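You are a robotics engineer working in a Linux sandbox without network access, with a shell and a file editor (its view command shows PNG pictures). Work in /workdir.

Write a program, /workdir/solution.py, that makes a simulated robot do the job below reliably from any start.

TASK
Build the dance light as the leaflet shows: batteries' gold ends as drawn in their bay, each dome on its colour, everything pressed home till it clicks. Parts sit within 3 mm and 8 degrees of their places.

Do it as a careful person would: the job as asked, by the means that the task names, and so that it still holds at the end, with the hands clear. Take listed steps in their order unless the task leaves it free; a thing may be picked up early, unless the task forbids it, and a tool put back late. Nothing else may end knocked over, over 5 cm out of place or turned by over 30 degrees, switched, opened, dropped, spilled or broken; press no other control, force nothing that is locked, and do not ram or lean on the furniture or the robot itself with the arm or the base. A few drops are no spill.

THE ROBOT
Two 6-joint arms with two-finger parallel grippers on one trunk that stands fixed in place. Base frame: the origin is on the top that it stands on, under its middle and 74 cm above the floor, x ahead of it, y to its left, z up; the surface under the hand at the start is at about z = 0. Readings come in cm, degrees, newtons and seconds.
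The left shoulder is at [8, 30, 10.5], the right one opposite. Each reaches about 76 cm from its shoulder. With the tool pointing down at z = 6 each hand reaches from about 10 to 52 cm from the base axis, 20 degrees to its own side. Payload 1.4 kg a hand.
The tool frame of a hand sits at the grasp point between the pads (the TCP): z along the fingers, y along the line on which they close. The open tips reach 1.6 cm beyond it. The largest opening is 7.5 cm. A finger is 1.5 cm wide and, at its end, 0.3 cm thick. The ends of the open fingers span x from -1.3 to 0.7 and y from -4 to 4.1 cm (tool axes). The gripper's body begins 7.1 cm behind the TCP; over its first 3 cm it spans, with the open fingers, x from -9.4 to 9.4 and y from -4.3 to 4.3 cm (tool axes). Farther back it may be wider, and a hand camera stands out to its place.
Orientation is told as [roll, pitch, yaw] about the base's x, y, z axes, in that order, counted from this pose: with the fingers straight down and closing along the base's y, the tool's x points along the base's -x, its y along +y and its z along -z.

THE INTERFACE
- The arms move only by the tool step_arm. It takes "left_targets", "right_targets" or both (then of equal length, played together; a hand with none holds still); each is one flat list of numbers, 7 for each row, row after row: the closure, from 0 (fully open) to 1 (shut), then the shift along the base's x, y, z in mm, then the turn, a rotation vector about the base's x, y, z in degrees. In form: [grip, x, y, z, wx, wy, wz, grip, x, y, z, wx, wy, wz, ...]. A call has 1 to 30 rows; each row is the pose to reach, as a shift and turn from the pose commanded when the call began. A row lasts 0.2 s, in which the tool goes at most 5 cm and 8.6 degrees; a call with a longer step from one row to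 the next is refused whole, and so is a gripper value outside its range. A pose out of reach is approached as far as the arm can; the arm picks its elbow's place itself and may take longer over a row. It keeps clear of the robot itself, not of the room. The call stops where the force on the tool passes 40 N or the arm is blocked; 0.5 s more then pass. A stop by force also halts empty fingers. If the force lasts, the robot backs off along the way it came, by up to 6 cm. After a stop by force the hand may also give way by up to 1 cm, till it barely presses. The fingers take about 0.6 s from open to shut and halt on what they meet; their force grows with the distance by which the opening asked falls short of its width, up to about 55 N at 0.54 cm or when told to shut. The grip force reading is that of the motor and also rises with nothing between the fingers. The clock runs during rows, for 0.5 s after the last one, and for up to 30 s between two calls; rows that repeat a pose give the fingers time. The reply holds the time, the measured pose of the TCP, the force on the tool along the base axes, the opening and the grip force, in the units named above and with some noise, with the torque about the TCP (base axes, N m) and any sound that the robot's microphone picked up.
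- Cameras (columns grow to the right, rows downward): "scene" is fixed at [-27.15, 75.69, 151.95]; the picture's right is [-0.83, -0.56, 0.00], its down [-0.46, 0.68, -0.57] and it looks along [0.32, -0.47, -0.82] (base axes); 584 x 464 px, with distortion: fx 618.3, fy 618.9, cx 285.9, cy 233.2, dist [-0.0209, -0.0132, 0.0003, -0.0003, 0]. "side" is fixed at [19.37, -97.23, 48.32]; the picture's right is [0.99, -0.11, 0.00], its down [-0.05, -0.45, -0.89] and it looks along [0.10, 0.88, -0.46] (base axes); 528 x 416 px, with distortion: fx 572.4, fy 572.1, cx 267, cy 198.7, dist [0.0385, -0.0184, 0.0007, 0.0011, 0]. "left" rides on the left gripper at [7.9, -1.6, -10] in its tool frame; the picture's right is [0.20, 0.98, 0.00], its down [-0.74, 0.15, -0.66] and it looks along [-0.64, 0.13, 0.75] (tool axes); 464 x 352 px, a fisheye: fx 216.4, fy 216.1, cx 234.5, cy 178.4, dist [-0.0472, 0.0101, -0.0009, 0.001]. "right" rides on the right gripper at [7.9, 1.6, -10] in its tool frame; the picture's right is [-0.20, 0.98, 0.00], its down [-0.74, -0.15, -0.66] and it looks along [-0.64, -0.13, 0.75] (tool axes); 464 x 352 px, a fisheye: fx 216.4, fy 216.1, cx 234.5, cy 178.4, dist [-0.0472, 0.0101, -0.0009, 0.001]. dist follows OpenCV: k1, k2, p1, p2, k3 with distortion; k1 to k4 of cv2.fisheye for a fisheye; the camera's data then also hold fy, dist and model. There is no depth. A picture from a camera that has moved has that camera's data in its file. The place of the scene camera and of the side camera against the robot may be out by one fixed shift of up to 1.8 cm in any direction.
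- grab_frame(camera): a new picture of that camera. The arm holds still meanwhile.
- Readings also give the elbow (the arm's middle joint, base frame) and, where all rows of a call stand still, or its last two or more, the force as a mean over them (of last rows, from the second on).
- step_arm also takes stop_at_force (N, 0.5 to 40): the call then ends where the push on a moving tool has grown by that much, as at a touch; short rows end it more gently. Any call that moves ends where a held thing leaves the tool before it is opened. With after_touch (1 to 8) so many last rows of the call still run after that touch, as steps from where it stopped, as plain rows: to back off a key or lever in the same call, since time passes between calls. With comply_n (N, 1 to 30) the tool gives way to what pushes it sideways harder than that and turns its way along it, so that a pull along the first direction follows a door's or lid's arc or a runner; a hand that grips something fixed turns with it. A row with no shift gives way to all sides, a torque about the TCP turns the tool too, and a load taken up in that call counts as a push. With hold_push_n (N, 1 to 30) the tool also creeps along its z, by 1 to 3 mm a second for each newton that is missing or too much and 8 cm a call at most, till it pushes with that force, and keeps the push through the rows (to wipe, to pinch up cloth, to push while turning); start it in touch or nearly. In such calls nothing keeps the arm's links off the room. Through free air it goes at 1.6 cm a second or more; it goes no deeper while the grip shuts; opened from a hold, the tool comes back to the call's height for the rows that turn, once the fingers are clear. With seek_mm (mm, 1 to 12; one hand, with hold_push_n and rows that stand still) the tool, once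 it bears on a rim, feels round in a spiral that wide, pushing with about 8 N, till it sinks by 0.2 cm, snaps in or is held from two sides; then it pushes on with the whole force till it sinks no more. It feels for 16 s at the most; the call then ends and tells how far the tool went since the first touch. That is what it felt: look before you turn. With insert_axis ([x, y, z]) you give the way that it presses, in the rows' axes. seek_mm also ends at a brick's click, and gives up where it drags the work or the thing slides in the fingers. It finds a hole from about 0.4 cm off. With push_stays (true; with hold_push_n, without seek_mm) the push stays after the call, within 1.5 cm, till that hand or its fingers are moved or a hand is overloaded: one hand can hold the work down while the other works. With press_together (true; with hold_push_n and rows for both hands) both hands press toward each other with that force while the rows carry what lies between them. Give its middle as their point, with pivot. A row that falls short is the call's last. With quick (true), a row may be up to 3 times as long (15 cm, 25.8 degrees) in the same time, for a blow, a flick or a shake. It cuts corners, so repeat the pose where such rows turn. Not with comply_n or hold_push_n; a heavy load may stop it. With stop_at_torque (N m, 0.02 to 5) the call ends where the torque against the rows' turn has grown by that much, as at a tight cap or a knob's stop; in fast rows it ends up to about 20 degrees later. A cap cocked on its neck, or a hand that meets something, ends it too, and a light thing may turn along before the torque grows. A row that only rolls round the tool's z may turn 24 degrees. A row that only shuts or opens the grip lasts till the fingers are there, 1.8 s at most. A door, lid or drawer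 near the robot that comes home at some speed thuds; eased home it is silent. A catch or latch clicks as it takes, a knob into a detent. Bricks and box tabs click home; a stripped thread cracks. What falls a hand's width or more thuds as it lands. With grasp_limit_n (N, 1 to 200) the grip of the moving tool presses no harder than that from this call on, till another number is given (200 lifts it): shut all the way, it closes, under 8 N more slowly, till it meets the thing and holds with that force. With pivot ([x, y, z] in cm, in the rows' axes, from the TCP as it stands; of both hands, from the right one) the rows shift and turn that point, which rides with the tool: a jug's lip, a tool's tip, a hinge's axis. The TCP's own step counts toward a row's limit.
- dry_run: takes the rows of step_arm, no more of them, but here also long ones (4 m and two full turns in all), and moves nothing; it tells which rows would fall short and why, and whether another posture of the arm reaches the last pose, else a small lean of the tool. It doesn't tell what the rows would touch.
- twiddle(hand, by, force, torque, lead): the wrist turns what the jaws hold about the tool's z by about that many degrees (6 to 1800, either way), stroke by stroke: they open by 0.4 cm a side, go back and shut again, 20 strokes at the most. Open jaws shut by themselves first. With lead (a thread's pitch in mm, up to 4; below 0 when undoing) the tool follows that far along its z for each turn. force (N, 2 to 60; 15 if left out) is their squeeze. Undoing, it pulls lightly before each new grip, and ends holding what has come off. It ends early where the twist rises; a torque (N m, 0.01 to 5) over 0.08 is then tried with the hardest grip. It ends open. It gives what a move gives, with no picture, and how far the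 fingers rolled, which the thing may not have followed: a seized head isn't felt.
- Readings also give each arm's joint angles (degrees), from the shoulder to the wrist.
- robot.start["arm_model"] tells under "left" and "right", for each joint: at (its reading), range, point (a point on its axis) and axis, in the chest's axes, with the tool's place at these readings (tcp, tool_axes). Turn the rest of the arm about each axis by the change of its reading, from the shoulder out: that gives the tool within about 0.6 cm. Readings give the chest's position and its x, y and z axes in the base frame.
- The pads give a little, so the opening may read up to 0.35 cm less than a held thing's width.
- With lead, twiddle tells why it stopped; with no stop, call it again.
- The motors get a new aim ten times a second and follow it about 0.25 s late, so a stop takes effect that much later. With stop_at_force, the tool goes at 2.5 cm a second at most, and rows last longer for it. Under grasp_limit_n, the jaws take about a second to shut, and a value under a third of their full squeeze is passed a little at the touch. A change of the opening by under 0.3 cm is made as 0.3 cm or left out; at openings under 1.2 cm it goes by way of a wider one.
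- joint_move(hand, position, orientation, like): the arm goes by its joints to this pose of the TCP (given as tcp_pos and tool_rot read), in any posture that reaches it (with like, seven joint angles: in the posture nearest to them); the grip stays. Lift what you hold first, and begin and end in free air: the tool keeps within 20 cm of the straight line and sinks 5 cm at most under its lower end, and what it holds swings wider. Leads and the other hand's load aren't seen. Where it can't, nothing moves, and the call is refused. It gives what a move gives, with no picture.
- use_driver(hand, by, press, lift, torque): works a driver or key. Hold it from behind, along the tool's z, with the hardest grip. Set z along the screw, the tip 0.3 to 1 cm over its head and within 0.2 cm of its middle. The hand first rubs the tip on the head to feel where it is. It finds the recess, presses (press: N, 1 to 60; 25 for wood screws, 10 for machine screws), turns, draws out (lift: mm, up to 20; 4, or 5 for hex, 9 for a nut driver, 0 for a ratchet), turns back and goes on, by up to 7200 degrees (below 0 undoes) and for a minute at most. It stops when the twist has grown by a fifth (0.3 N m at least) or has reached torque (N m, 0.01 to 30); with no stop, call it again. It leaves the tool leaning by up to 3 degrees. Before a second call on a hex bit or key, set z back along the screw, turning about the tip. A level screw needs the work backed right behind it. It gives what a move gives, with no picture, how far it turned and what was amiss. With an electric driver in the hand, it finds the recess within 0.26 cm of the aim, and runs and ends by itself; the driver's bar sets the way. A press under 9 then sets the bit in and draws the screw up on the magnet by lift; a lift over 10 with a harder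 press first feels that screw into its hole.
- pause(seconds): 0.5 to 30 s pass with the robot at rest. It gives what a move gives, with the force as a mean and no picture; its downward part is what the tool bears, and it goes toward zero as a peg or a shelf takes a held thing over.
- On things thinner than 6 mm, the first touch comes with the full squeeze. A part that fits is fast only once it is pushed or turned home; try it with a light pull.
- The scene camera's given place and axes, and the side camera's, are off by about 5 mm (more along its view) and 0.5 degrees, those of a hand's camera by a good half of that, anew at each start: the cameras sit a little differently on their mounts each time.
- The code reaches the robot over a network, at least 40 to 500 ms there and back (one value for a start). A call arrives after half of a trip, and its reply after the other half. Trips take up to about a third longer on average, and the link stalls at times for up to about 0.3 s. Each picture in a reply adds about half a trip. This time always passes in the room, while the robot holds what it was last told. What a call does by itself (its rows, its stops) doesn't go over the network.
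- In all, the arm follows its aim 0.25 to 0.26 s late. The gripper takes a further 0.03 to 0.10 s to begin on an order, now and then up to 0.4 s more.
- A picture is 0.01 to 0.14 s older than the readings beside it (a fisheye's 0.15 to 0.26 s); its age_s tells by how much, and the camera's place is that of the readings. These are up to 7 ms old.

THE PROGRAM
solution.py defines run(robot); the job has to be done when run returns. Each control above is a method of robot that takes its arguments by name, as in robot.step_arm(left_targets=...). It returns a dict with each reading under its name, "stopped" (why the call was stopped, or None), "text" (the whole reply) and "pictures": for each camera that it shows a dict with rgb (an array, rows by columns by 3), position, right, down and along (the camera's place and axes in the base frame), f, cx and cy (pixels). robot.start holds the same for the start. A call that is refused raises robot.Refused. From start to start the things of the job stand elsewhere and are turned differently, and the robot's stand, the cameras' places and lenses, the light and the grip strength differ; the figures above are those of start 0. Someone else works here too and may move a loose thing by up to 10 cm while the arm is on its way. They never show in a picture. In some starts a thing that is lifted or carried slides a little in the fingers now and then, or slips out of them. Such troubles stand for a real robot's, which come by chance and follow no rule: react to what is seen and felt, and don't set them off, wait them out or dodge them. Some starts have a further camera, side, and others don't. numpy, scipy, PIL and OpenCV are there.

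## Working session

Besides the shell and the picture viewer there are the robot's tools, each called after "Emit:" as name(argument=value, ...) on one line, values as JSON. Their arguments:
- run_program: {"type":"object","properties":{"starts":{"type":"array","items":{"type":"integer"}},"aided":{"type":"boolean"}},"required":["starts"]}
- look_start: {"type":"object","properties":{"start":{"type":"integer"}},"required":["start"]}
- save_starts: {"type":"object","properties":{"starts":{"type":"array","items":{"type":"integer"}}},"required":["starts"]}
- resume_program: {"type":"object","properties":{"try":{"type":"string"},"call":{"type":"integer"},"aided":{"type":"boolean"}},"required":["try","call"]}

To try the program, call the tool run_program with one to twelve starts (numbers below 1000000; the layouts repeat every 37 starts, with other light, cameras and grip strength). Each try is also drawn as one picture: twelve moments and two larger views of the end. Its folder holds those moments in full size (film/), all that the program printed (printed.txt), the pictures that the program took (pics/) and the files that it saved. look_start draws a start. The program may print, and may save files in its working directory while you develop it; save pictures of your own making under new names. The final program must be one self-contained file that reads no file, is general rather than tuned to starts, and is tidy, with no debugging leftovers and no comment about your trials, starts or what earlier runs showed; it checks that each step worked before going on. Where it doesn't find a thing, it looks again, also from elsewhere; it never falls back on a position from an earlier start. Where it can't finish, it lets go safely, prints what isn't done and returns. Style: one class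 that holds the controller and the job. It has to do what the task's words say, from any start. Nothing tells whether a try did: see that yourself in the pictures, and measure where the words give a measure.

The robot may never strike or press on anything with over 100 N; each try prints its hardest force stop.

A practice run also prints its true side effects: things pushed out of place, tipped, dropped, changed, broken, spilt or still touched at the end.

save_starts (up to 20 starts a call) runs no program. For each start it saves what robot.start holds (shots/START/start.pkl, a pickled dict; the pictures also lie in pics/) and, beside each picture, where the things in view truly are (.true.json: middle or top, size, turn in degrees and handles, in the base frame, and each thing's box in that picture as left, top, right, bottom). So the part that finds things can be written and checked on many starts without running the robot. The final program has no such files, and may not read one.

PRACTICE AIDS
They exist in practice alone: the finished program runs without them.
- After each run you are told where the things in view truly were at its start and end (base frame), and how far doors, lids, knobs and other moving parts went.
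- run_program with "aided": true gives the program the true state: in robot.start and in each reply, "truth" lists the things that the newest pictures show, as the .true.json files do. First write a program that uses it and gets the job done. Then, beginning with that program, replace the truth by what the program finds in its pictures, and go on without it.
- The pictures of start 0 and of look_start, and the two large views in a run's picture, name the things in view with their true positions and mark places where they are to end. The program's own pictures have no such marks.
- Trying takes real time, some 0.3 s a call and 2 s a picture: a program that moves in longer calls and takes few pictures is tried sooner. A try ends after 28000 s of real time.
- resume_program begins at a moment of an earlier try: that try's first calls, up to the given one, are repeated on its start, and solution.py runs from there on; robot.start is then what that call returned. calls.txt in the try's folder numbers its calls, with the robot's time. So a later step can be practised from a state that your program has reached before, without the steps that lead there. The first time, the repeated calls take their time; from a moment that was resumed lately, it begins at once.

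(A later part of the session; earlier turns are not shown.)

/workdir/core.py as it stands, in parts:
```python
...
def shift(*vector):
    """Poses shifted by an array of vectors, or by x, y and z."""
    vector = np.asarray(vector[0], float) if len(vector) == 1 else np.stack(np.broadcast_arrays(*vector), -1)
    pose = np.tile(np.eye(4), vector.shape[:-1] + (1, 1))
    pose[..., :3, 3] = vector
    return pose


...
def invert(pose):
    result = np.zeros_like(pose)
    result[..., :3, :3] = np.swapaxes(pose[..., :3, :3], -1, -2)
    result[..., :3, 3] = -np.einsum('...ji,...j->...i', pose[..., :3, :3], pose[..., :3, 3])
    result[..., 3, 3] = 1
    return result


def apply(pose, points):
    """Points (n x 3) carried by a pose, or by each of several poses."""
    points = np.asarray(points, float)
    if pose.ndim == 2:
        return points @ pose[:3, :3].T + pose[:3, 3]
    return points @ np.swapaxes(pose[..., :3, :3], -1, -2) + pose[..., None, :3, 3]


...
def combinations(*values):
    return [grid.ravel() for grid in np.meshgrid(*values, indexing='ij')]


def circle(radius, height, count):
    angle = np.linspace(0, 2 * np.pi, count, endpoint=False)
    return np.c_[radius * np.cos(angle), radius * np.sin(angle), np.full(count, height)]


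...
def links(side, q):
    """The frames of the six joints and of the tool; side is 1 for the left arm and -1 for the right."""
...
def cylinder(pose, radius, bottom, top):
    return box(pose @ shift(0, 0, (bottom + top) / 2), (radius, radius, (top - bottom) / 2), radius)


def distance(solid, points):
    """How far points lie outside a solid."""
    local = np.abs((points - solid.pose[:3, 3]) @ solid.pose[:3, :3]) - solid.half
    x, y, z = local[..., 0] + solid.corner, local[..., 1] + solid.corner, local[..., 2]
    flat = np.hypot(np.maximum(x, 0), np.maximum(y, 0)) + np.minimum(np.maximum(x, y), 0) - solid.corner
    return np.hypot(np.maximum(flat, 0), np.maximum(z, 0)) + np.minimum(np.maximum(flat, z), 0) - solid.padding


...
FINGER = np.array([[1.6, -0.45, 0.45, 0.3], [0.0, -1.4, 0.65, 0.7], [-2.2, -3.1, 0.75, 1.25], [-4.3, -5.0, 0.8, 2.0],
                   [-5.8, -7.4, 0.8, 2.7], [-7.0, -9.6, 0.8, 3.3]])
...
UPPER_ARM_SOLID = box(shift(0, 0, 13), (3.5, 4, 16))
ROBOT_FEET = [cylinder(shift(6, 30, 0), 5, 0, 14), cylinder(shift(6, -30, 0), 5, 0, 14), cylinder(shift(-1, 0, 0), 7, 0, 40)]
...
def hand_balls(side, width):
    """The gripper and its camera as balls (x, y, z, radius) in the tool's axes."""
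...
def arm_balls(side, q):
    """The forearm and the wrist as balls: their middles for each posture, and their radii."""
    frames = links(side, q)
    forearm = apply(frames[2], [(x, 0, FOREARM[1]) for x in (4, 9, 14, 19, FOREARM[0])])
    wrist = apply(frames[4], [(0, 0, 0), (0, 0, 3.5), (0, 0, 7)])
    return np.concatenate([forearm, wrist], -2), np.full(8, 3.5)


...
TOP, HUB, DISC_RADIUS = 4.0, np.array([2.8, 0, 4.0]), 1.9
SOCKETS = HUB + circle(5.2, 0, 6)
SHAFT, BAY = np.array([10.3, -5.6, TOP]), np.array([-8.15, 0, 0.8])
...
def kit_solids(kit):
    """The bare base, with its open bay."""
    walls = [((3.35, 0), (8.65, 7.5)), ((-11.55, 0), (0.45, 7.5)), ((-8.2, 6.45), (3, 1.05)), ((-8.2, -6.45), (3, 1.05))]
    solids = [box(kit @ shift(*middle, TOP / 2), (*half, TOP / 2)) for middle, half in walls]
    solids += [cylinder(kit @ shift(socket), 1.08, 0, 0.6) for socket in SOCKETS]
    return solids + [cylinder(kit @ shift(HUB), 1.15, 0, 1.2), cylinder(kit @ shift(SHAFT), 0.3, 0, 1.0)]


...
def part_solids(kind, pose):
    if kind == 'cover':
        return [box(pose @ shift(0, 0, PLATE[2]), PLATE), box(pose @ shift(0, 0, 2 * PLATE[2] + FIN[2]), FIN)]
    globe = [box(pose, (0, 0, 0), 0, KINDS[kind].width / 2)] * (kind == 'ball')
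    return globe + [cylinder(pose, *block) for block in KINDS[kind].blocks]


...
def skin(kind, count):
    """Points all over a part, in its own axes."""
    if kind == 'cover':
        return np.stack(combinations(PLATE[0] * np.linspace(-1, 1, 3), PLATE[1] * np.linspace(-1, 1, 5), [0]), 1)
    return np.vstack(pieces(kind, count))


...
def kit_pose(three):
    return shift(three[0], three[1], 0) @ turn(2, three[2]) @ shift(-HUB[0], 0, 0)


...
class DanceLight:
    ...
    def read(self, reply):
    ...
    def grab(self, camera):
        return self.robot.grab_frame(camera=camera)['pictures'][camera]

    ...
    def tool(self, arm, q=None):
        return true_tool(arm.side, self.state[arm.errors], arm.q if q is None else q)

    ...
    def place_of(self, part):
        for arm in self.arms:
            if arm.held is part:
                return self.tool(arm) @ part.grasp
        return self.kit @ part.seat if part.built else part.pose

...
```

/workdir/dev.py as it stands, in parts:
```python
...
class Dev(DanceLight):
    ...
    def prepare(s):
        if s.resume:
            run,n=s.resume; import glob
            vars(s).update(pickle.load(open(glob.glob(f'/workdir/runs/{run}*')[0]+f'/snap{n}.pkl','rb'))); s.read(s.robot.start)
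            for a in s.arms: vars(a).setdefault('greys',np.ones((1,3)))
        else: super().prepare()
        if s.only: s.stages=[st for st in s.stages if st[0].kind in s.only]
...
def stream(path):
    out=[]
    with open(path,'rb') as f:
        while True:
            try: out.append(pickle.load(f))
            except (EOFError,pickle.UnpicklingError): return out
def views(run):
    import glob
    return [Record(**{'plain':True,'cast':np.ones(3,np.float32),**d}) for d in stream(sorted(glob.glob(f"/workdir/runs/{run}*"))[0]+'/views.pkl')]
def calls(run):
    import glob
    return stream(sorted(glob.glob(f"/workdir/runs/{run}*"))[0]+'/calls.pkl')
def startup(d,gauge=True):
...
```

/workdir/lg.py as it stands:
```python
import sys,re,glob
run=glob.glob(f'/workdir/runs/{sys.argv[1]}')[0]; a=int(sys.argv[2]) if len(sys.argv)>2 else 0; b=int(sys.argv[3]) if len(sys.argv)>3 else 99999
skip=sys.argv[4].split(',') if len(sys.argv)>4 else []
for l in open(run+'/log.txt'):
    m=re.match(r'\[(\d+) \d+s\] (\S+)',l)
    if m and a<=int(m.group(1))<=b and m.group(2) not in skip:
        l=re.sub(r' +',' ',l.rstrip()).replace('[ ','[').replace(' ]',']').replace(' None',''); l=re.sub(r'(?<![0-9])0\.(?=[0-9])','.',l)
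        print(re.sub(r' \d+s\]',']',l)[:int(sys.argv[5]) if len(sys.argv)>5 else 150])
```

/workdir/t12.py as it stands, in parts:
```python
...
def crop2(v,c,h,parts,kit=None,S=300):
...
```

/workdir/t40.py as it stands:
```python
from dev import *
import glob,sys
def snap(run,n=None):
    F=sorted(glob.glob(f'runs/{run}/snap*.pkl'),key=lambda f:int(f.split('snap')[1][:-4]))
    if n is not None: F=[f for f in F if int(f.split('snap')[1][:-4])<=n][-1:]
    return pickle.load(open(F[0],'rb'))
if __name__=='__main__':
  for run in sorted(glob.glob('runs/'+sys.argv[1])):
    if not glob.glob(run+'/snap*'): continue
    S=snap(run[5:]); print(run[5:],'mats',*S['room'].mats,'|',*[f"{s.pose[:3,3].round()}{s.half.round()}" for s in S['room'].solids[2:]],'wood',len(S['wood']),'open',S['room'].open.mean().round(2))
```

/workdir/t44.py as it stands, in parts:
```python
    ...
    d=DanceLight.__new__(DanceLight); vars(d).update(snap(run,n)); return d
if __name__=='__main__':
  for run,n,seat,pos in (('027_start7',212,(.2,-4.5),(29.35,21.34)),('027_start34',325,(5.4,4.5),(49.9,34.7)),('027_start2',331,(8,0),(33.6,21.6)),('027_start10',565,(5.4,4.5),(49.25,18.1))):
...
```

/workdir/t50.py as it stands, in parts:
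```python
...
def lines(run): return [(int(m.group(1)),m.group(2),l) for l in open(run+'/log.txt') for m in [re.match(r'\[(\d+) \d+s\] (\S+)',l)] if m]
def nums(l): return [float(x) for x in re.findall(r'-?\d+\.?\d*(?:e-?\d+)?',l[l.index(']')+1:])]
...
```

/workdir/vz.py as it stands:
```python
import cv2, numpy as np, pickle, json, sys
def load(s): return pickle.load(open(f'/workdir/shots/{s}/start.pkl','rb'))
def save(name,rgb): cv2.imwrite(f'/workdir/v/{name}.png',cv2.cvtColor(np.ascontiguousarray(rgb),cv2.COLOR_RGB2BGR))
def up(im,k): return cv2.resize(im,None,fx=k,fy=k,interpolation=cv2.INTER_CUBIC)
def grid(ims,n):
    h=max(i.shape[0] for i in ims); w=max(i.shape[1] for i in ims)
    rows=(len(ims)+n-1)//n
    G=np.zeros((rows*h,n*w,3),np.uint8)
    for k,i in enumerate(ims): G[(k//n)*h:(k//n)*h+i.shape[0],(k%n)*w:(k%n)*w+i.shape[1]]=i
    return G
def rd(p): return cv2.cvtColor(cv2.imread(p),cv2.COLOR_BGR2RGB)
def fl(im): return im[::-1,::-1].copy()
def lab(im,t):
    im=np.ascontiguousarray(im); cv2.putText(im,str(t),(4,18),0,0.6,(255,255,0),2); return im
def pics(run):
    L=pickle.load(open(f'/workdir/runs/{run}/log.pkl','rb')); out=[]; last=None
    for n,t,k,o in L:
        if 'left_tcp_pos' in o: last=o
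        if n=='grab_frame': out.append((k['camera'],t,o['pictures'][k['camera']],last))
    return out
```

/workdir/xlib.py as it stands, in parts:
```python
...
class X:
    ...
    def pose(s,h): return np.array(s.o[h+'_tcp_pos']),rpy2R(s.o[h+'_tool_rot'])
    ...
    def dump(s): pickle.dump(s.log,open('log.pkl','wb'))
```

```bash
cd /workdir && cat t44.py t43.py; cat > t51.py <<'EOF'
"""nearest solids at a call: t51.py RUN call arm"""
from dev import *
import glob,sys
def load(run,call):
    path=glob.glob(f'/workdir/runs/{run}')[0]
    n=max(int(f.split('snap')[1][:-4]) for f in glob.glob(path+'/snap*.pkl') if int(f.split('snap')[1][:-4])<=call)
    d=DanceLight.__new__(DanceLight); vars(d).update(pickle.load(open(f'{path}/snap{n}.pkl','rb')))
    V=[v for v in stream(path+'/views.pkl') if v['call']<=call]; d.state=V[-1]['state']
    for c in stream(path+'/calls.pkl'):
        if c[0]<=call and 'time' in c[3]: last=c
    d.read(last[3]); return d,V[-1],last
if __name__=='__main__':
  for a in sys.argv[1:]:
    run,call,side=a.split(':')
    d,v,c=load('031_start'+run,int(call)); arm=d.arms[side=='r']
    B=hand_balls(arm.side,arm.width); P=apply(d.tool(arm),B[:,:3]); p,r=arm_balls(arm.side,arm.q); B=np.vstack([B,np.c_[p*0,r]]); P=np.vstack([P,p])
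    names=['room']*len(d.room.solids)+['wood']*len(d.wood)+['kit']*12+['feet']*3
    S=d.room.solids+d.wood+kit_solids(d.kit)+ROBOT_FEET
    for part in d.parts:
        s=part_solids(part.kind,d.place_of(part)); S=S+s; names+=[part.kind+'B'*part.built]*len(s)
    R=sorted([((distance(s,P)-B[:,3]).min(),n,(distance(s,P)-B[:,3]).argmin(),k) for k,(s,n) in enumerate(zip(S,names))])
    print(a,arm.q,'table',(P[:,2]-B[:,3]).min(), repr(c[3]['text'][:100]))
    for g,n,i,k in R[:3]: print('   %.2f'%g,n,S[k].pose[:3,3],'ball',B[i],'kit',apply(invert(d.kit),P[i]))
EOF
python3 t51.py 12:363:l 12:367:l 14:574:r 14:845:r 26:898:l 27:740:l 34:532:l 34:530:l
```

```text
from dev import *
from t40 import snap
import sys,time
def load(run,n):
    d=DanceLight.__new__(DanceLight); vars(d).update(snap(run,n)); return d
if __name__=='__main__':
  for run,n,seat,pos in (('027_start7',212,(.2,-4.5),(29.35,21.34)),('027_start34',325,(5.4,4.5),(49.9,34.7)),('027_start2',331,(8,0),(33.6,21.6)),('027_start10',565,(5.4,4.5),(49.25,18.1))):
    d=load(run,n); part=min(d.parts,key=lambda p:norm(p.pose[:2,3]-pos)); part.seat=shift(*seat,4.65)
    t=time.time(); homes=d.ends(part,d.kit@part.seat,d.arms,True); g=grips('bulb')[0]
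    lean=np.round(np.degrees(np.arctan2(g.holds[:,0,2],-g.holds[:,2,2])))
    print(run,'spots',len(d.free_spots(part)))
    for k,(T,s) in homes.items(): print(' ',k[0],' '.join(f'{l:.0f}:{(s+g.merit)[lean==l].max():.1f}' for l in np.unique(lean) if np.isfinite((s+g.merit)[lean==l].max()) and l%10==0))
    R=d.rests(part,homes); print('  rests',len(R),[(round(w,1),p[:3,3].round()) for w,p in R[:3]],round(time.time()-t,1))
    p=d.plan(part,d.arms); print('  plan',p.arm.name,p.score,p.rest is None)
from dev import *
from t40 import snap
import sys,re
run=sys.argv[1]; V=views(run); C=calls(run)
L=open(f'runs/{run}/log.txt').read()
for m in re.finditer(r'\[(\d+) \d+s\] press 18 (\[[^\]]*\]) (\[[^\]]*\]) (\w+)',L):
    n=int(m.group(1)); v=[v for v in V if v.call<n][-1]
    if not v.held or v.held['kind']!=sys.argv[2]: continue
    side=1 if v.arm=='left' else -1; err=v.state[:17] if side>0 else v.state[17:34]
    o=C[n-2][3]; q=np.delete(o[v.arm+'_joint angles'],2); T=true_tool(side,err,q); kit=kit_pose(v.state[34:])
    g=v.held['grasp']; seat=kit@v.held['seat']
    B=hand_balls(side,v.width); P=apply(invert(g),B[:,:3])  # in part axes
    Pk=apply(invert(kit),apply(nearest_twin(sys.argv[2],seat,T@g),P))
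    d=np.array([distance(s,Pk)-B[:,3] for s in kit_solids(np.eye(4))]); i,j=np.unravel_index(d.argmin(),d.shape)
    tip=apply(invert(g),np.array([[0,0,1.6],[.75,0,1.6],[-.75,0,1.6]]))
    pr=true_tool(side,err,np.delete(C[n-1][3][v.arm+'_joint angles'],2))
    print(n,m.group(4),'lean',angle_between(-g[:3,2],Z).round(),'tip z',tip[:,2],'r',norm(tip[0,:2]).round(2),'gap',d.min().round(2),'solid',i,'pt',B[j,:3],'tilt',angle_between((T@g)[:3,2],Z).round(1),angle_between((pr@g)[:3,2],Z).round(1),'z',((T@g-seat)[2,3]).round(2),((pr@g-seat)[2,3]).round(2),m.group(3))
12:363:l [  78.05   18.78  113.02   36.93  132.44 -102.99] table 4.829776560396483 'time: 917.0\nleft_tcp_pos: [27.66, -3.29, 7.41]\nleft_tool_rot: [3.3, 43.6, -175.5]\nleft_ft_force: [-2'
   0.33 feet [-1.  0. 20.] ball [ -4.4   0.  -21.    3.1] kit [  9.1  -14.52  18.89]
   0.53 kit [17.26 -6.61  4.5 ] ball [-7.58  3.37 -5.9   0.55] kit [10.57 -5.4   6.08]
   0.83 kit [24.09 -0.86  2.  ] ball [-9.6   3.92 -7.    0.55] kit [11.53 -7.44  5.38]
12:367:l [  78.08   19.15  112.53   36.39  131.77 -102.58] table 4.836408620832313 'time: 926.6\nleft_tcp_pos: [27.62, -3.69, 7.29]\nleft_tool_rot: [4.7, 43.0, -174.4]\nleft_ft_force: [0.'
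   0.47 feet [-1.  0. 20.] ball [ -4.4   0.  -21.    3.1] kit [  9.31 -14.42  18.92]
   0.63 kit [17.26 -6.61  4.5 ] ball [-7.58  3.37 -5.9   0.55] kit [11.01 -5.36  6.09]
   0.88 kit [24.09 -0.86  2.  ] ball [-9.6   3.92 -7.    0.55] kit [11.98 -7.4   5.43]
14:574:r [ 7.36 34.94 84.95 71.64 41.69 77.65] table 6.846540016809295 'time: 1202.3\nleft_tcp_pos: [33.92, 37.53, 37.76]\nleft_tool_rot: [0.1, -55.3, 15.1]\nleft_ft_force: [-'
   3.52 kit [ 41.91 -15.57   4.5 ] ball [-6.12  0.63 -5.    0.55] kit [11.64 -6.91  8.75]
   3.80 kit [35.9  -8.98  2.  ] ball [-7.58  0.63 -5.9   0.55] kit [12.35 -8.39  8.24]
   3.86 kit [40.49 -9.68  4.3 ] ball [-0.75  0.93  1.6   0.  ] kit [8.23 0.88 8.46]
14:845:r [ 2.07 32.2  94.45 71.57 39.16 66.04] table 5.229494444420406 'time: 1986.4\nleft_tcp_pos: [33.99, 37.48, 37.65]\nleft_tool_rot: [-0.2, -55.2, 15.1]\nleft_ft_force: ['
   2.20 dome [ 35.09 -23.57   2.29] ball [-9.6  -3.93 -7.    0.55] kit [  7.35 -15.71   5.78]
   2.96 kit [ 41.87 -15.55   4.5 ] ball [-3.46  2.02 -2.6   0.48] kit [ 9.31 -6.62  8.25]
   3.16 kit [ 37.19 -13.73   4.3 ] ball [-0.75 -0.93  1.6   0.  ] kit [ 4.44 -3.5   7.74]
26:898:l [ 123.66  -35.43  157.3    37.88  134.75 -107.55] table 5.271175646661842 'time: 1974.8\nleft_tcp_pos: [8.45, 7.25, 9.4]\nleft_tool_rot: [11.1, 47.3, 141.9]\nleft_ft_force: [-0.8'
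   1.33 kit [10.72  8.7   4.3 ] ball [-0.75 -0.93  1.6   0.  ] kit [ 7.58 -0.2   5.93]
   1.52 kit [ 8.08 14.15  4.5 ] ball [-4.19 -2.3  -3.4   0.55] kit [10.28 -5.69  7.07]
   1.93 kit [15.36  8.98  2.  ] ball [-0.75 -0.93  1.6   0.  ] kit [ 7.58 -0.2   5.93]
27:740:l [ 32.06  11.18 121.23  70.14  48.74  63.46] table 6.30283887326686 'time: 1380.9\nleft_tcp_pos: [16.3, 7.17, 9.08]\nleft_tool_rot: [5.9, 45.8, 42.7]\nleft_ft_force: [3.8, '
   0.73 bulbB [21.79 13.44  5.55] ball [-7.58  0.62 -5.9   0.55] kit [-1.24 -4.12  7.45]
   1.67 bulbB [19.81  4.65  5.55] ball [-2.17 -1.57 -1.    0.18] kit [1.76 2.89 7.46]
   1.81 coverB [28.95  7.21  4.65] ball [-9.6  -3.92 -7.    0.55] kit [-6.16 -2.91  6.85]
34:532:l [  83.85  -18.75  151.88   21.29  138.99 -116.07] table 5.956975234390787 'time: 1131.3\nleft_tcp_pos: [23.56, 7.86, 10.16]\nleft_tool_rot: [8.5, 53.3, 176.0]\nleft_ft_force: [0.'
   0.46 feet [-1.  0. 20.] ball [0.  0.  0.  3.5] kit [  1.95 -17.41  19.47]
   3.63 kit [25.61  9.44  2.  ] ball [-7.58 -3.38 -5.9   0.55] kit [-2.56 -9.65  7.59]
   4.04 kit [20.33 10.97  4.3 ] ball [-4.19 -2.31 -3.4   0.55] kit [ 0.26 -6.68  9.06]
34:530:l [  87.75  -21.03  151.37   43.47  127.08 -106.53] table 4.618677180468319 'time: 1127.1\nleft_tcp_pos: [20.04, 12.21, 5.97]\nleft_tool_rot: [-4.8, 37.2, 166.0]\nleft_ft_force: [-'
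   0.02 kit [20.33 10.97  4.3 ] ball [-0.75  0.93  1.6   0.  ] kit [ 0.71 -5.38  4.62]
   0.17 feet [-1.  0. 20.] ball [0.  0.  0.  3.5] kit [ -0.56 -18.44  17.26]
   0.62 kit [25.61  9.44  2.  ] ball [-0.75  0.93  1.6   0.  ] kit [ 0.71 -5.38  4.62]
```

```bash
cd /workdir && for s in 14 27 12 26 34 9 11 13; do echo == $s; python3 lg.py 031_start$s 0 9999 x 330 | grep stock | sed 's/bulb/b/g; s/battery/bat/g;s/stock//' | awk 'NR==1||NR==2||NR==4'; done
```

```text
== 14
[78]  knob:1.02@46,-33 cover:.94@27,26 red:.91@36,-43 b:.88@35,10 yellow:.87@52,-39 blue:.86@35,-24 purple:.84@28,-35 orange:.84@17,-41 b:.78@35,18 b:.76@39,12 b:.74@36,32 spindle:.67@37,-34 green:.65@14,-23 b:.63@46,28 b:.61@48,11 bat:.54@25,13 bat:.53@25,18
== 27
[77]  knob:1.01@32,-23 yellow:.92@31,-29 red:.91@31,-13 purple:.89@25,-18 cover:.85@24,41 b:.85@46,35 b:.83@38,40 b:.82@30,28 blue:.81@29,-3 b:.8@35,47 b:.8@19,23 green:.79@23,-27 orange:.74@13,-15 b:.71@28,32 spindle:.64@33,-19 bat:.56@22,33 ball:.48@45,-14
[117]  knob:.96@32,-23 cover:.94@24,41 b:.91@46,35 red:.91@31,-13 yellow:.9@31,-29 b:.85@27,32 b:.85@19,23 purple:.85@25,-18 b:.83@30,28 green:.82@23,-27 orange:.78@13,-15 b:.77@38,40 b:.76@34,47 blue:.65@29,-3 bat:.58@24,49 spindle:.57@33,-19 bat:.52@21,33 ball:.5@45,-14
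== 12
[80]  b:.98@35,34 yellow:.93@44,-32 b:.89@48,24 red:.89@35,-16 purple:.84@27,-30 blue:.84@35,-32 b:.83@48,20 orange:.82@17,-15 green:.82@22,-18 b:.81@33,26 b:.78@47,32 ball:.76@43,-19 cover:.75@27,36 b:.73@29,-36 spindle:.68@37,-24 bat:.5@24,28 bat:.39@27,23
[233]  b:.97@48,24 b:.95@48,20 knob:.89@29,-35 b:.88@47,32 red:.87@35,-16 purple:.87@27,-30 b:.86@42,23 yellow:.86@44,-32 b:.85@35,34 blue:.82@35,-32 orange:.78@17,-15 green:.71@22,-19 b:.7@34,26 ball:.69@43,-19 spindle:.4@37,-24
== 26
[76]  yellow:.91@27,-12 red:.88@32,-29 knob:.87@42,-28 blue:.86@39,-23 green:.85@18,-13 purple:.82@12,-26 orange:.81@13,-13 b:.68@35,41 b:.62@30,26 spindle:.61@32,-19 cover:.6@21,47 b:.46@38,23 b:.45@45,44 b:.43@25,28 bat:.36@20,28 ball:.31@46,-12
[114]  knob:1.0@42,-28 b:.96@25,28 b:.92@29,26 yellow:.9@27,-13 red:.89@32,-29 blue:.89@38,-23 b:.85@38,23 purple:.78@12,-26 green:.75@18,-13 b:.75@29,41 b:.72@35,41 b:.58@45,44 orange:.58@13,-13 cover:.5@20,47 spindle:.41@32,-19 bat:.41@20,28
[245]  knob:1.02@42,-28 b:.98@25,28 b:.94@30,26 red:.88@32,-29 yellow:.87@27,-13 blue:.86@38,-23 purple:.86@12,-26 orange:.83@13,-13 green:.82@18,-13 b:.71@38,23 b:.68@45,44 b:.61@29,40 spindle:.58@32,-19 b:.54@35,41 ball:.37@45,-13 bat:.56@20,33
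== 34
[75]  b:1.01@49,35 b:.99@42,43 b:.99@31,33 b:.91@49,32 yellow:.9@34,-28 cover:.9@28,46 blue:.9@35,-7 red:.89@45,-24 purple:.88@26,-10 orange:.88@18,-21 b:.77@39,42 green:.77@10,-12 b:.71@44,30 bat:.63@26,38 bat:.6@26,33 spindle:.49@39,-14 ball:.39@45,-5
[346]  b:.98@39,42 yellow:.92@34,-28 purple:.91@26,-10 red:.89@44,-24 b:.86@44,30 orange:.84@18,-21 blue:.82@35,-7 green:.76@10,-12 b:.62@39,36 spindle:.44@38,-14
[949]  yellow:.92@34,-28 red:.88@44,-24 orange:.87@18,-21 blue:.86@35,-7 purple:.84@26,-10 green:.79@9,-12 knob:.76@52,-17 b:.73@40,36 spindle:.59@38,-14 ball:.39@50,-9
== 9
[74]  knob:1.0@41,-23 b:.95@47,25 yellow:.94@46,-25 cover:.93@29,41 red:.89@33,-15 blue:.86@55,-40 purple:.85@18,-24 orange:.83@15,-17 ball:.79@45,-14 b:.78@52,23 b:.78@40,26 b:.75@36,44 green:.74@24,-10 b:.73@42,46 b:.69@34,30 bat:.57@26,27 bat:.57@46,-25 spindle:.41@38,-19
[160]  knob:1.02@41,-23 b:.99@47,25 cover:.97@29,41 red:.9@33,-15 yellow:.9@46,-25 b:.89@52,23 b:.87@39,26 b:.86@42,46 blue:.85@55,-40 green:.82@24,-10 orange:.81@15,-17 purple:.77@18,-24 ball:.76@45,-14 b:.74@33,30 spindle:.62@38,-19 b:.61@36,44 bat:.6@26,33
[537]  knob:1.01@41,-23 red:.91@33,-15 blue:.89@55,-40 yellow:.89@46,-25 purple:.84@18,-24 green:.81@24,-10 orange:.74@15,-17 ball:.67@45,-14 spindle:.51@38,-19
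== 11
[80]  knob:.98@28,-12 yellow:.92@30,-29 red:.9@26,-22 b:.87@43,30 blue:.85@44,-27 purple:.84@20,-23 orange:.83@12,-10 b:.77@46,27 green:.77@19,-11 cover:.75@21,43 spindle:.72@33,-19 b:.71@37,25 b:.65@25,29 bat:.65@20,27 b:.64@44,47 bat:.57@20,33 ball:.32@40,-18
[222]  knob:1.03@28,-12 yellow:.92@30,-29 b:.92@43,29 red:.88@26,-22 orange:.86@12,-10 blue:.86@44,-27 b:.83@46,26 purple:.82@20,-23 green:.72@19,-11 b:.71@44,47 b:.66@26,29 b:.58@37,25 spindle:.53@33,-19 ball:.43@40,-18
[343]  red:.91@26,-22 knob:.91@28,-12 yellow:.9@30,-29 purple:.88@20,-23 b:.87@38,24 orange:.86@12,-10 blue:.86@44,-27 b:.84@44,47 green:.74@19,-11 spindle:.67@33,-19 b:.64@46,26 ball:.4@40,-18
== 13
[76]  knob:.99@31,-23 orange:.92@23,-15 yellow:.91@37,-34 blue:.89@34,-18 red:.87@29,-33 b:.86@51,23 purple:.84@16,-23 b:.84@45,27 green:.83@15,-17 b:.71@42,38 b:.71@33,22 b:.66@44,32 b:.64@32,28 bat:.55@25,22 bat:.53@26,27 ball:.5@48,-26 spindle:.47@38,-24
[236]  b:.98@51,23 orange:.91@23,-15 blue:.89@34,-18 knob:.88@31,-23 b:.87@32,29 yellow:.87@37,-34 red:.87@29,-33 b:.85@45,28 green:.84@15,-17 b:.83@42,38 purple:.82@16,-23 b:.78@44,32 b:.74@33,23 cover:.54@27,38 ball:.53@48,-26 spindle:.41@38,-24
[1196] 
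```

View /workdir/runs/031_start14/film.png

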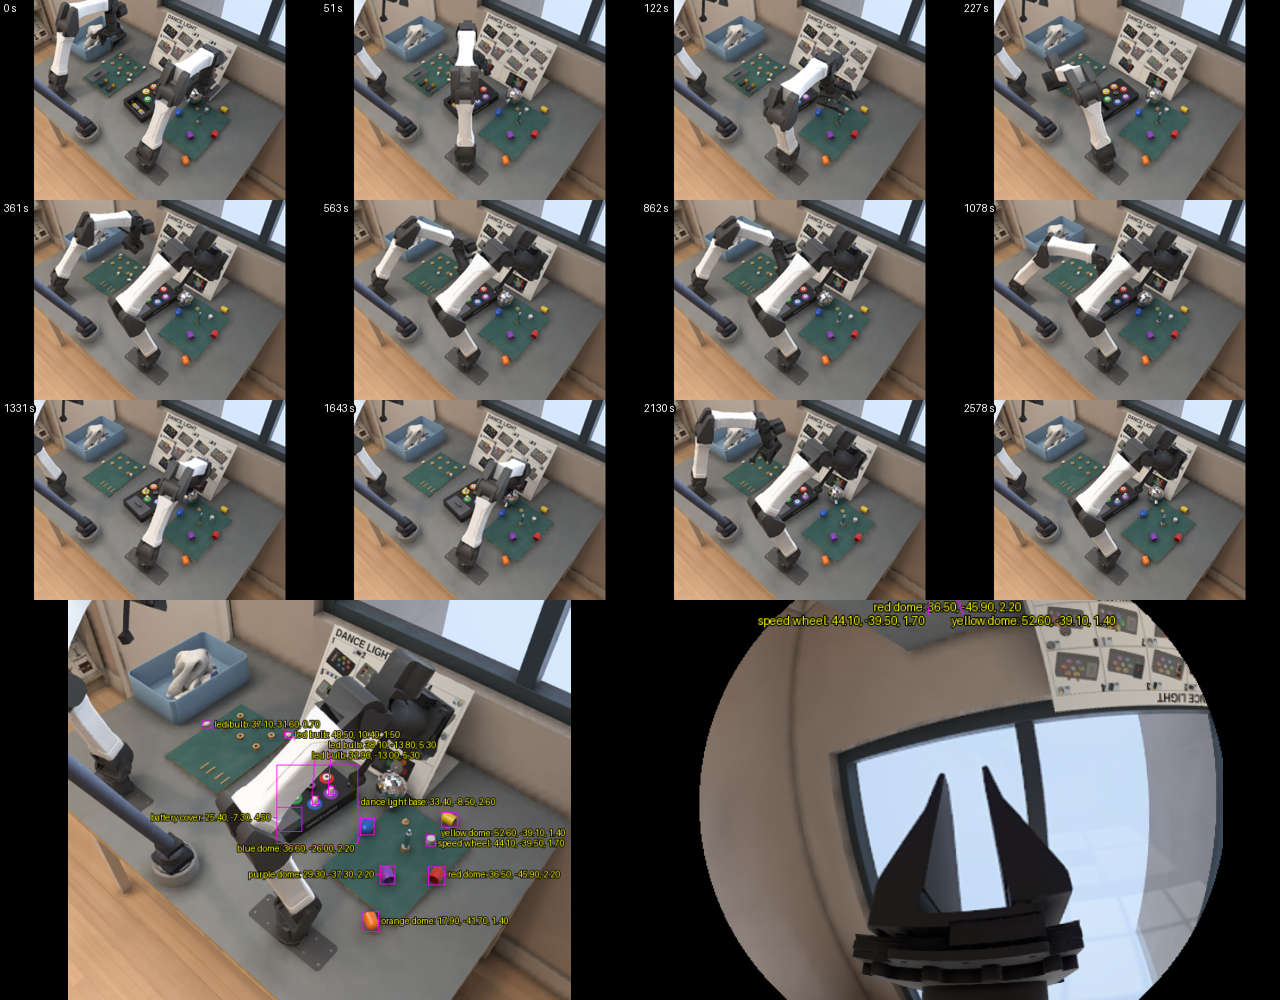

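```bash
cd /workdir && cat > t52.py <<'EOF'
from t51 import *
from t50 import lines,nums
def go(run,a,b,side,pt):
    path=f'/workdir/runs/031_start{run}'; C={c[0]:c for c in stream(path+'/calls.pkl')}
    V=[(v['call'],v['state']) for v in stream(path+'/views.pkl')]
    d,_,_=load('031_start'+run,a); arm=d.arms[side]; R=[]
    for n,w,l in lines(path):
        if w=='peck' and a<=n<=b:
            d.state=[s for c,s in V if c<=n][-1]; d.read(C[n][3])
            R.append(np.r_[apply(invert(d.tool(arm)),apply(d.kit,pt)),nums(l)[3:7],apply(d.tool(arm),[-4.4,0,-21])])
    R=np.array(R); print(run); print(R[::3])
go('27',735,956,0,[.2,-4.5,5.85])
go('12',358,553,0,[10.3,-5.6,5.0])
EOF
python3 t52.py; python3 - <<'EOF'
from dev import *
for n,name,k,o in calls('031_start34'):
    if n in (530,531,532,533,535,537): print(n,[l for l in o['text'].split('\n') if not l.startswith(('left_','right_','time','chest'))], o.keys() if n==530 else '')
import glob,collections,re
cnt=collections.Counter()
for r in glob.glob('runs/031*'):
    for n,name,k,o in stream(r+'/calls.pkl'):
        if name!='grab_frame':
            for l in o['text'].split('\n'):
                if not l.startswith(('left_','right_','time','chest')): cnt[re.sub(r'[-\d.]+','#',l)[:200]]+=1
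for k,v in cnt.most_common(20): print(v,k)
EOF
```

```text
27
[[-8.12  1.95 -4.22  0.52  0.12  1.81 21.4  29.91 17.   20.7 ]
 [-8.22  1.91 -4.31  0.4   0.06  1.55 23.1  29.21 16.91 21.01]
 [-8.5   1.94 -4.43  0.16 -0.13  1.67 18.8  28.75 16.91 21.16]
 [-8.63  1.94 -4.55  0.05 -0.16  1.81 19.9  28.65 17.04 21.1 ]
 [-8.75  1.85 -4.59 -0.19 -0.06  1.92 17.2  28.58 17.16 21.07]
 [-8.32  2.08 -4.37  0.3   0.01  1.84 22.1  29.26 16.97 20.83]
 [-8.34  2.06 -4.37  0.23  0.05  1.69 20.2  28.92 16.92 21.  ]
 [-8.5   2.1  -4.46  0.17 -0.06  1.7  17.8  28.56 16.93 21.12]
 [-8.68  2.08 -4.59  0.01 -0.11  1.78 17.3  28.3  16.94 21.14]
 [-8.75  2.01 -4.66 -0.25 -0.05  1.87 16.4  28.22 17.13 21.07]
 [-8.07  2.16 -4.2   0.5   0.08  1.53 19.   28.52 16.99 21.08]
 [-8.55  2.26 -4.45  0.14 -0.23  1.72 17.1  27.97 16.79 21.24]
 [-8.62  2.23 -4.51  0.06 -0.22  1.82 14.9  27.86 16.93 21.21]
 [-8.51  2.   -4.38 -0.07  0.07  1.91 16.5  27.99 17.34 21.12]]
12
[[-8.49  3.08 -5.23  0.01  0.23  0.94 10.5   8.73 -3.73 18.93]
 [-8.4   2.77 -5.09 -0.05 -0.05  0.8   6.8   8.78 -3.76 19.02]
 [-8.31  3.03 -5.16 -0.19  0.16  0.78  9.    8.67 -3.67 18.89]
 [-8.32  2.71 -5.17 -0.2  -0.14  0.71  6.5   8.7  -3.91 18.89]
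 [-8.57  2.98 -5.14  0.2   0.19  1.03  9.6   8.81 -3.61 19.05]
 [-8.55  2.93 -5.14 -0.09  0.07  0.97  7.4   8.57 -3.73 18.9 ]
 [-8.51  2.89 -5.13 -0.02  0.1   1.04  6.7   8.56 -3.69 18.88]
 [-8.79  3.01 -5.24  0.25  0.21  1.2   8.9   8.73 -3.71 18.97]
 [-8.38  2.83 -5.17 -0.39 -0.1   0.83  7.    8.5  -3.87 18.78]
 [-8.36  2.78 -5.19 -0.27 -0.1   0.77  5.6   8.57 -3.91 18.78]
 [-8.35  3.03 -5.19 -0.27  0.06  0.81  7.    8.62 -3.87 18.83]
 [-8.31  2.84 -5.12 -0.23 -0.09  0.83  7.5   8.59 -3.96 18.86]
 [-7.98  3.36 -5.39 -0.14  0.48  0.41  3.    8.59 -3.63 18.5 ]
 [-7.93  3.42 -5.45 -0.16  0.48  0.38  4.8   8.56 -3.53 18.4 ]]
530 ["left hand out of reach, approached as far as the arm can: row 2 (row 2: the arm would meet the robot's body; short by 0.6 cm and 2.0 degrees)", "left joints allow a turn about the tool's z of: [0.0, -250.0]"] dict_keys(['stopped', 'text', 'time', 'left_tcp_pos', 'left_tool_rot', 'left_ft_force', 'left_torque', 'left_gripper_width', 'left_grip_force', 'left_joint angles', 'left_elbow', 'left hand out of reach, approached as far as the arm can', 'right_tcp_pos', 'right_tool_rot', 'right_ft_force', 'right_torque', 'right_gripper_width', 'right_grip_force', 'right_joint angles', 'right_elbow', "left joints allow a turn about the tool's z of", 'chest position', 'chest axes'])
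531 ["left hand out of reach, approached as far as the arm can: row 1 (row 1: the arm would meet the robot's body; short by 0.9 cm and 2.0 degrees)", "left joints allow a turn about the tool's z of: [0.0, -250.0]"] 
532 ["left joints allow a turn about the tool's z of: [0.0, -250.0]"] 
533 ['left hand out of reach, approached as far as the arm can: row 5 (row 5: joint 6 at its end (1 is at the shoulder); short by 0.4 cm and 1.0 degrees)', "left joints allow a turn about the tool's z of: [0.0, -250.0]"] 
535 ['left hand out of reach, approached as far as the arm can: row 8 (row 8: joint 6 at its end (1 is at the shoulder); short by 0.4 cm and 1.0 degrees)', "left joints allow a turn about the tool's z of: [0.0, -250.0]"] 
537 ['left hand out of reach, approached as far as the arm can: row 28 (row 28: joint 6 at its end (1 is at the shoulder); short by 0.4 cm and 1.0 degrees)', "left joints allow a turn about the tool's z of: [0.0, -250.0]"] 
8059 left joints allow a turn about the tool's z of: [#, #]
3945 right joints allow a turn about the tool's z of: [#, #]
151 heard: snap
27 left hand out of reach, approached as far as the arm can: row # (row #: the arm would meet the robot's body; short by # cm and # degrees)
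16 left hand out of reach, approached as far as the arm can: row # (row #: joint # at its end (# is at the shoulder); short by # cm and # degrees)
12 right hand out of reach, approached as far as the arm can: row # (row #: the arm would meet the robot's body; short by # cm and # degrees)
7 heard: pop
3 right hand out of reach, approached as far as the arm can: row # (row #: joint # at its end (# is at the shoulder); short by # cm and # degrees)
1 heard: thud
1 right hand out of reach, approached as far as the arm can: row # (row #: joint #, # at its end (# is at the shoulder); short by # cm and # degrees)
1 stopped in row # (left hand): the held thing left the tool; the commanded pose is now the measured one
```

```bash
cd /workdir && cat > t53.py <<'EOF'
"""free space evidence round the fingers"""
from t51 import *
from t50 import lines,nums
import vz
def surface(d):
    a=np.arange(-12,12.01,.15); b=np.arange(-7.5,7.51,.15)
    x,y=combinations(a,b); P=[np.c_[x,y,np.full(len(x),4.)]]
    P=[P[0][(abs(x+8.2)>3)|(abs(y)>5.4)]]
    for z in np.arange(2,4,.15): P+=[np.c_[a,0*a+s*7.5,0*a+z] for s in(1,-1)]+[np.c_[0*b+s*12,b,0*b+z] for s in(1,-1)]
    for c,r,h in [(s,1.08,.6) for s in SOCKETS]+[(HUB,1.15,1.2),(SHAFT,.3,1)]:
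        P+=[c+circle(rr,h,40) for rr in np.arange(r,0,-.15)]+[c+circle(r,hh,40) for hh in np.arange(0,h,.15)]
    P+=[apply(p.seat,skin(p.kind,30)) for p in d.parts if p.built and p.kind in('bulb','dome')]
    return apply(d.kit,np.vstack(P))
out=[]
for path in sorted(glob.glob('/workdir/runs/031*'))+sorted(glob.glob('/workdir/runs/027*')):
    C={c[0]:c for c in stream(path+'/calls.pkl')}; V=[(v['call'],v['state'],v['arm'],v['held'] and v['held']['kind']) for v in stream(path+'/views.pkl')]
    L=lines(path); S=sorted(int(f.split('snap')[1][:-4]) for f in glob.glob(path+'/snap*.pkl'))
    for i,(n,w,l) in enumerate(L[:-1]):
        if w=='peck':
            c,state,name,kind=[v for v in V if v[0]<=n and v[3]][-1]
            good=L[i+1][1]=='press' and 'True' in L[i+1][2]
            if kind not in('bulb','dome'): continue
            if not good and not (L[i-1][1]=='held' and nums(l)[5]>.2): continue
            d=DanceLight.__new__(DanceLight); vars(d).update(pickle.load(open(f'{path}/snap{max(s for s in S if s<=n)}.pkl','rb')))
            d.state=state; d.read(C[n][3]); arm=d.arms[name=='right']
            P=apply(invert(d.tool(arm)),surface(d)); P[:,1]=abs(P[:,1])-arm.width/2
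            out.append((path.split('/')[-1],n,good,nums(l)[5],P[(P[:,1]<4.5)&(P[:,2]<2.5)&(P[:,2]>-9)&(P[:,0]>-11)&(P[:,0]<3)]))
pickle.dump(out,open('free.pkl','wb'))
im=np.full((3,460,560,3),255,np.uint8)
def px(P): return np.c_[(P[:,0]+11)*40,(2.5-P[:,2])*40].astype(int).clip(0,[559,459])
for run,n,good,z,P in out:
    if good:
        t=np.interp(-P[:,2],-FINGER[:,0],FINGER[:,3])
        for k,(lo,hi) in enumerate(((0,.3),(.3,1),(1,9))):
            m=(P[:,1]>lo*t)&(P[:,1]<(hi*t if hi<9 else t+.5)); u=px(P[m]); im[k,u[:,1],u[:,0]]=0,120,0
for k in range(3):
    for x in range(-10,3):
        for z in range(-8,3): cv2.circle(im[k],tuple(int(a) for a in px(np.array([[x,0,z]]))[0]),2,(0,0,255),-1)
    cv2.polylines(im[k],[px(np.c_[FINGER[:,1],FINGER[:,1],FINGER[:,0]]).astype(np.int32)],False,(255,0,0),1)
    cv2.circle(im[k],tuple(int(a) for a in px(np.array([[-8.2,0,-5.3]]))[0]),5,(255,0,0),-1)
vz.save('a',vz.grid(list(im),3)); print(len(out),sum(o[2] for o in out))
EOF
python3 t53.py
```

```text
149 95
```

View /workdir/v/a.png

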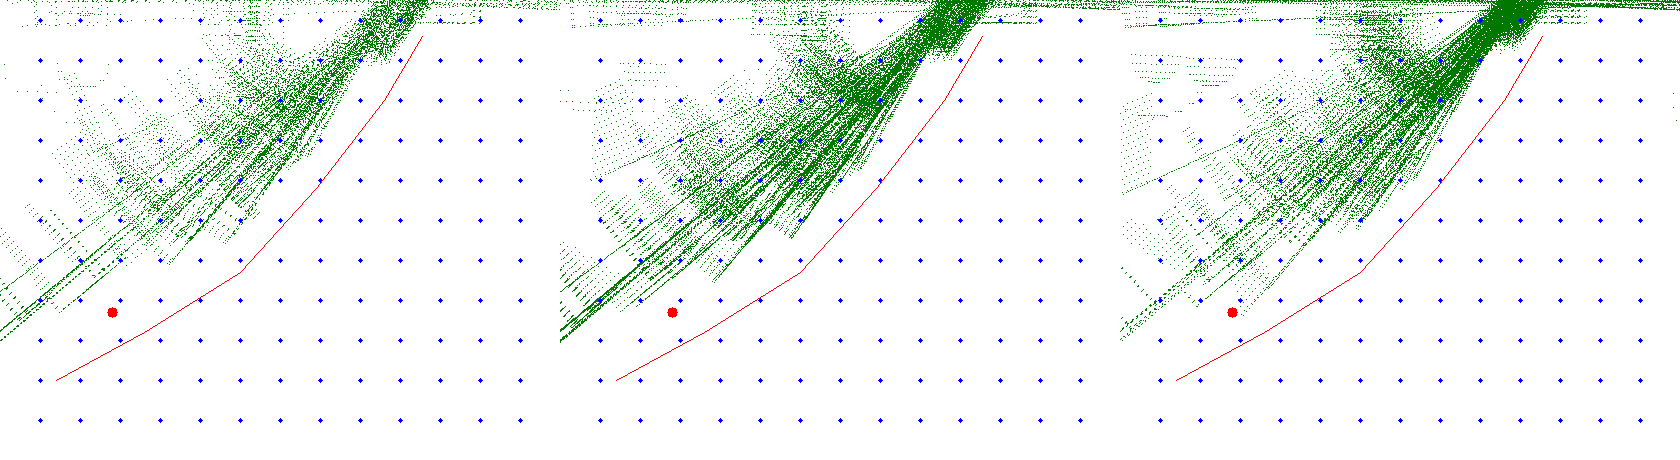

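```bash
cd /workdir && cat > t54.py <<'EOF'
from dev import *
import glob,re
def feats(side,q):
    F=links(side,q); B=hand_balls(side,2.0); H=apply(F[6],B[:,:3]); p,r=arm_balls(side,q)
    P=np.concatenate([H,p],-2); R=np.r_[B[:,3],r]
    pole=np.hypot(P[...,0]+1,P[...,1])-R
    own=distance(cylinder(shift(6,30*side,0),5,0,14),P)-R
    oth=distance(cylinder(shift(6,-30*side,0),5,0,14),P)-R
    up=distance(UPPER_ARM_SOLID,apply(invert(F[1]),H))-B[:,3]
    return pole,own,oth,up,P
if __name__=='__main__':
  OK=[];BAD=[]
  for r in sorted(glob.glob('runs/031*')+glob.glob('runs/027*')):
    last=0
    for n,name,k,o in stream(r+'/calls.pkl'):
        if name!='step_arm': continue
        h='left' if 'left_targets' in k else 'right'; side=1 if h=='left' else -1
        q=np.delete(o[h+'_joint angles'],2); m=re.search(r'row (\d+): the arm would meet.*short by ([\d.]+) cm and ([\d.]+)',o['text'])
        if m:
            pole,own,oth,up,P=feats(side,q); BAD.append((side,q))
            if n>last+25: print(r[5:],n,h[0],q.round(),'row',m.group(1),'/',len(k[h+'_targets'])//7,m.group(2),'pole %.1f'%pole.min(),P[pole.argmin()].round(1),pole.argmin()-len(pole),'own %.1f oth %.1f up %.1f'%(own.min(),oth.min(),up.min()),'F',o[h+'_ft_force'][2])
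            last=n
        else: OK.append((side,q))
  for side in(1,-1):
    Q=np.array([q for s,q in OK if s==side]); pole,own,oth,up,P=feats(side,Q)
    print(side,'ok min',np.sort(pole.min(1))[[0,10,30,100,300]],np.sort(own.min(1))[[0,10,100]],np.sort(up.min(1))[[0,10,100]])
  pickle.dump((OK,BAD),open('self.pkl','wb'))
EOF
python3 t54.py
```

```text
027_start26 250 l [-11.  -9. 133.  61.  94.  -9.] row 1 / 3 0.5 pole 29.3 [10.3 30.8 39.3] -8 own 0.8 oth 55.4 up 0.6 F 0.2
031_start13 895 r [72. 44. 64. 60. 68. 99.] row 18 / 18 1.3 pole 12.6 [14.2 -5.2 33.8] -8 own 25.5 oth 4.1 up 18.9 F -1.0
031_start26 183 l [ -8. -10. 132.  63.  93.  -7.] row 1 / 3 0.5 pole 29.0 [10.  30.6 39.5] -8 own 1.1 oth 54.6 up 0.6 F 0.1
031_start26 257 l [ -8.  -8. 133.  62.  93.  -6.] row 2 / 2 0.9 pole 29.5 [11.  30.7 39.3] -8 own 1.0 oth 54.6 up 0.7 F 1.1
031_start26 1038 l [ 125.  -36.  158.   38.  136. -107.] row 7 / 7 0.3 pole 8.5 [ 2.5  8.3 15.3] -120 own 5.2 oth 30.3 up 3.8 F 9.8
031_start26 1707 r [ 18. -23. 156.  51.  54. 106.] row 2 / 2 0.7 pole 18.2 [ 12.7 -12.    3.2] -116 own 1.4 oth 36.7 up 1.1 F 0.9
031_start26 1877 l [ 80.  43.  64.  54. 140.  76.] row 1 / 3 0.6 pole 8.7 [11.2 -0.1 32.7] -7 own 25.5 oth 3.8 up 19.9 F -0.4
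031_start27 231 l [ -9. -31. 145.  40.  79. -26.] row 4 / 5 0.3 pole 25.7 [ 0.5 29.2 36.9] -8 own 1.7 oth 54.8 up -0.2 F 1.1
031_start27 259 l [-20. -40. 155.  29.  68. -24.] row 3 / 3 0.8 pole 23.6 [-2.3 27.  34.4] -8 own 1.0 oth 52.9 up 1.7 F -1.1
031_start27 1011 l [-89. -42. 143.  69.  64. -57.] row 2 / 3 1.7 pole 16.9 [ 5.8 19.3 35.2] -8 own 0.3 oth 45.6 up -0.0 F 1.1
031_start27 1337 r [-70. -24. 142.  62.  92.  29.] row 1 / 2 0.6 pole 24.8 [  5.1 -27.6  38. ] -8 own 2.0 oth 54.3 up 1.5 F 1.5
031_start3 983 l [ 84. -31. 138.  73.  86. -73.] row 1 / 1 3.1 pole 9.7 [ 8.   9.6 24.6] -1 own 3.0 oth 32.7 up 2.7 F -0.4
031_start3 1018 l [ 80. -24. 140.  62.  86. -42.] row 1 / 2 0.9 pole 9.9 [10.2  7.3 21.8] -1 own 1.8 oth 29.9 up 1.1 F 1.0
031_start34 530 l [  88.  -21.  151.   44.  127. -106.] row 2 / 7 0.6 pole 7.1 [ 6.8  7.2 17.2] -1 own 6.2 oth 28.8 up 4.8 F 8.6
031_start4 848 r [-100.   -4.  141.   67.   63.   39.] row 17 / 18 0.4 pole 33.9 [  4.7 -37.   38. ] -8 own 4.0 oth 63.0 up 2.5 F 0.4
031_start6 363 l [ 99. -29. 148.  71. 132. 105.] row 5 / 5 0.3 pole 8.3 [ 2.9 11.2 18.3] -1 own 2.1 oth 33.0 up 0.3 F 0.0
1 ok min [4.77 5.38 5.64 6.08 6.76] [0.77 1.05 2.46] [-0.01  0.34  1.56]
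-1 ok min [ 6.47  6.98  7.95  9.24 10.85] [1.03 1.58 4.51] [0.33 0.82 3.18]
```

```bash
cd /workdir && cat > t55.py <<'EOF'
"""crops of the views before given calls: t55.py prefix run:call:back ..."""
from dev import *
from t12 import crop2
import sys,vz
def crops(run,call,back,h=2.6,S=250):
    V=[v for v in views(run) if v.call<=call]; ims=[]
    for i in range(len(V)-back,len(V)):
        v=V[i]; nxt=[w for w in views_cache[run][i+1:i+3] if w.held] if False else []
        parts=[(v.held['kind'],v.tool@v.held['grasp'])] if v.held else []
        ims.append(vz.lab(vz.fl(crop2(v,apply(v.tool,[0,0,1.3])-(0 if v.held else 2.5)*Z,h,parts,kit_pose(v.state[34:]) if v.held else None,S)),f"{run.split('start')[1]}:{v.call}"))
    return ims
if __name__=='__main__':
    ims=[]
    for a in sys.argv[2:]:
        r,c,b=a.split(':'); ims+=crops(sys.argv[1]+'_start'+r,int(c),int(b))
    vz.save('a',vz.grid(ims,6))
EOF
python3 t55.py 031 10:211:3 10:390:3 10:601:3 14:258:3 27:336:3 26:1244:3 27:1140:3 27:1423:3 6:243:3 3:383:3; python3 lg.py 031_start10 190 245 x 130
```

```text
[197] inspect 2 [-.02 -.45 .28] [.09 .75 .66] .73 .22
[197] plan left True 8.44 1.4 [-.07 -.62 -.78] [.16 .07 -.98] [79.38 22.97 90.51 67.93 99.51 -78.14]
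[201] hover [-.05 -.18 .15] .66 -.16
[204] shut 1.26 [-.06 -.02 1.22]
[211] held [.19 -.04 -.12] 1.15 .56 1.26
[216] peck [0. 0. 0.] [.07 .14 .4] 6.8 .12 .01
[217] press 18 [.07 .05 -.62] [1.4 .5 16.4] False
[222] peck [0. -.04 -.02] [-.14 -.15 .05] 6.1 .63 .07
[223] press 18 [-.15 .03 -.2] [-.3 .1 19.2] False
[224] press 25 [-.17 .01 -.54] [2.5 .9 24.1] False
[230] peck [0. -.04 -.12] [.03 -0. -.32] 4.9 .74 .12
[231] press 18 [-.13 .02 -.22] [-1.2 .4 19.1] False
[232] press 25 [-.19 .18 -.42] [.3 -.8 26.1] False
[237] peck [-.04 -.04 -.24] [-.05 .03 -.36] 4.7 .32 .56
[238] press 18 [-.12 .02 -.2] [1.2 .4 18.] False
[244] held [.18 -.01 -.11] .69 .72 1.26
```

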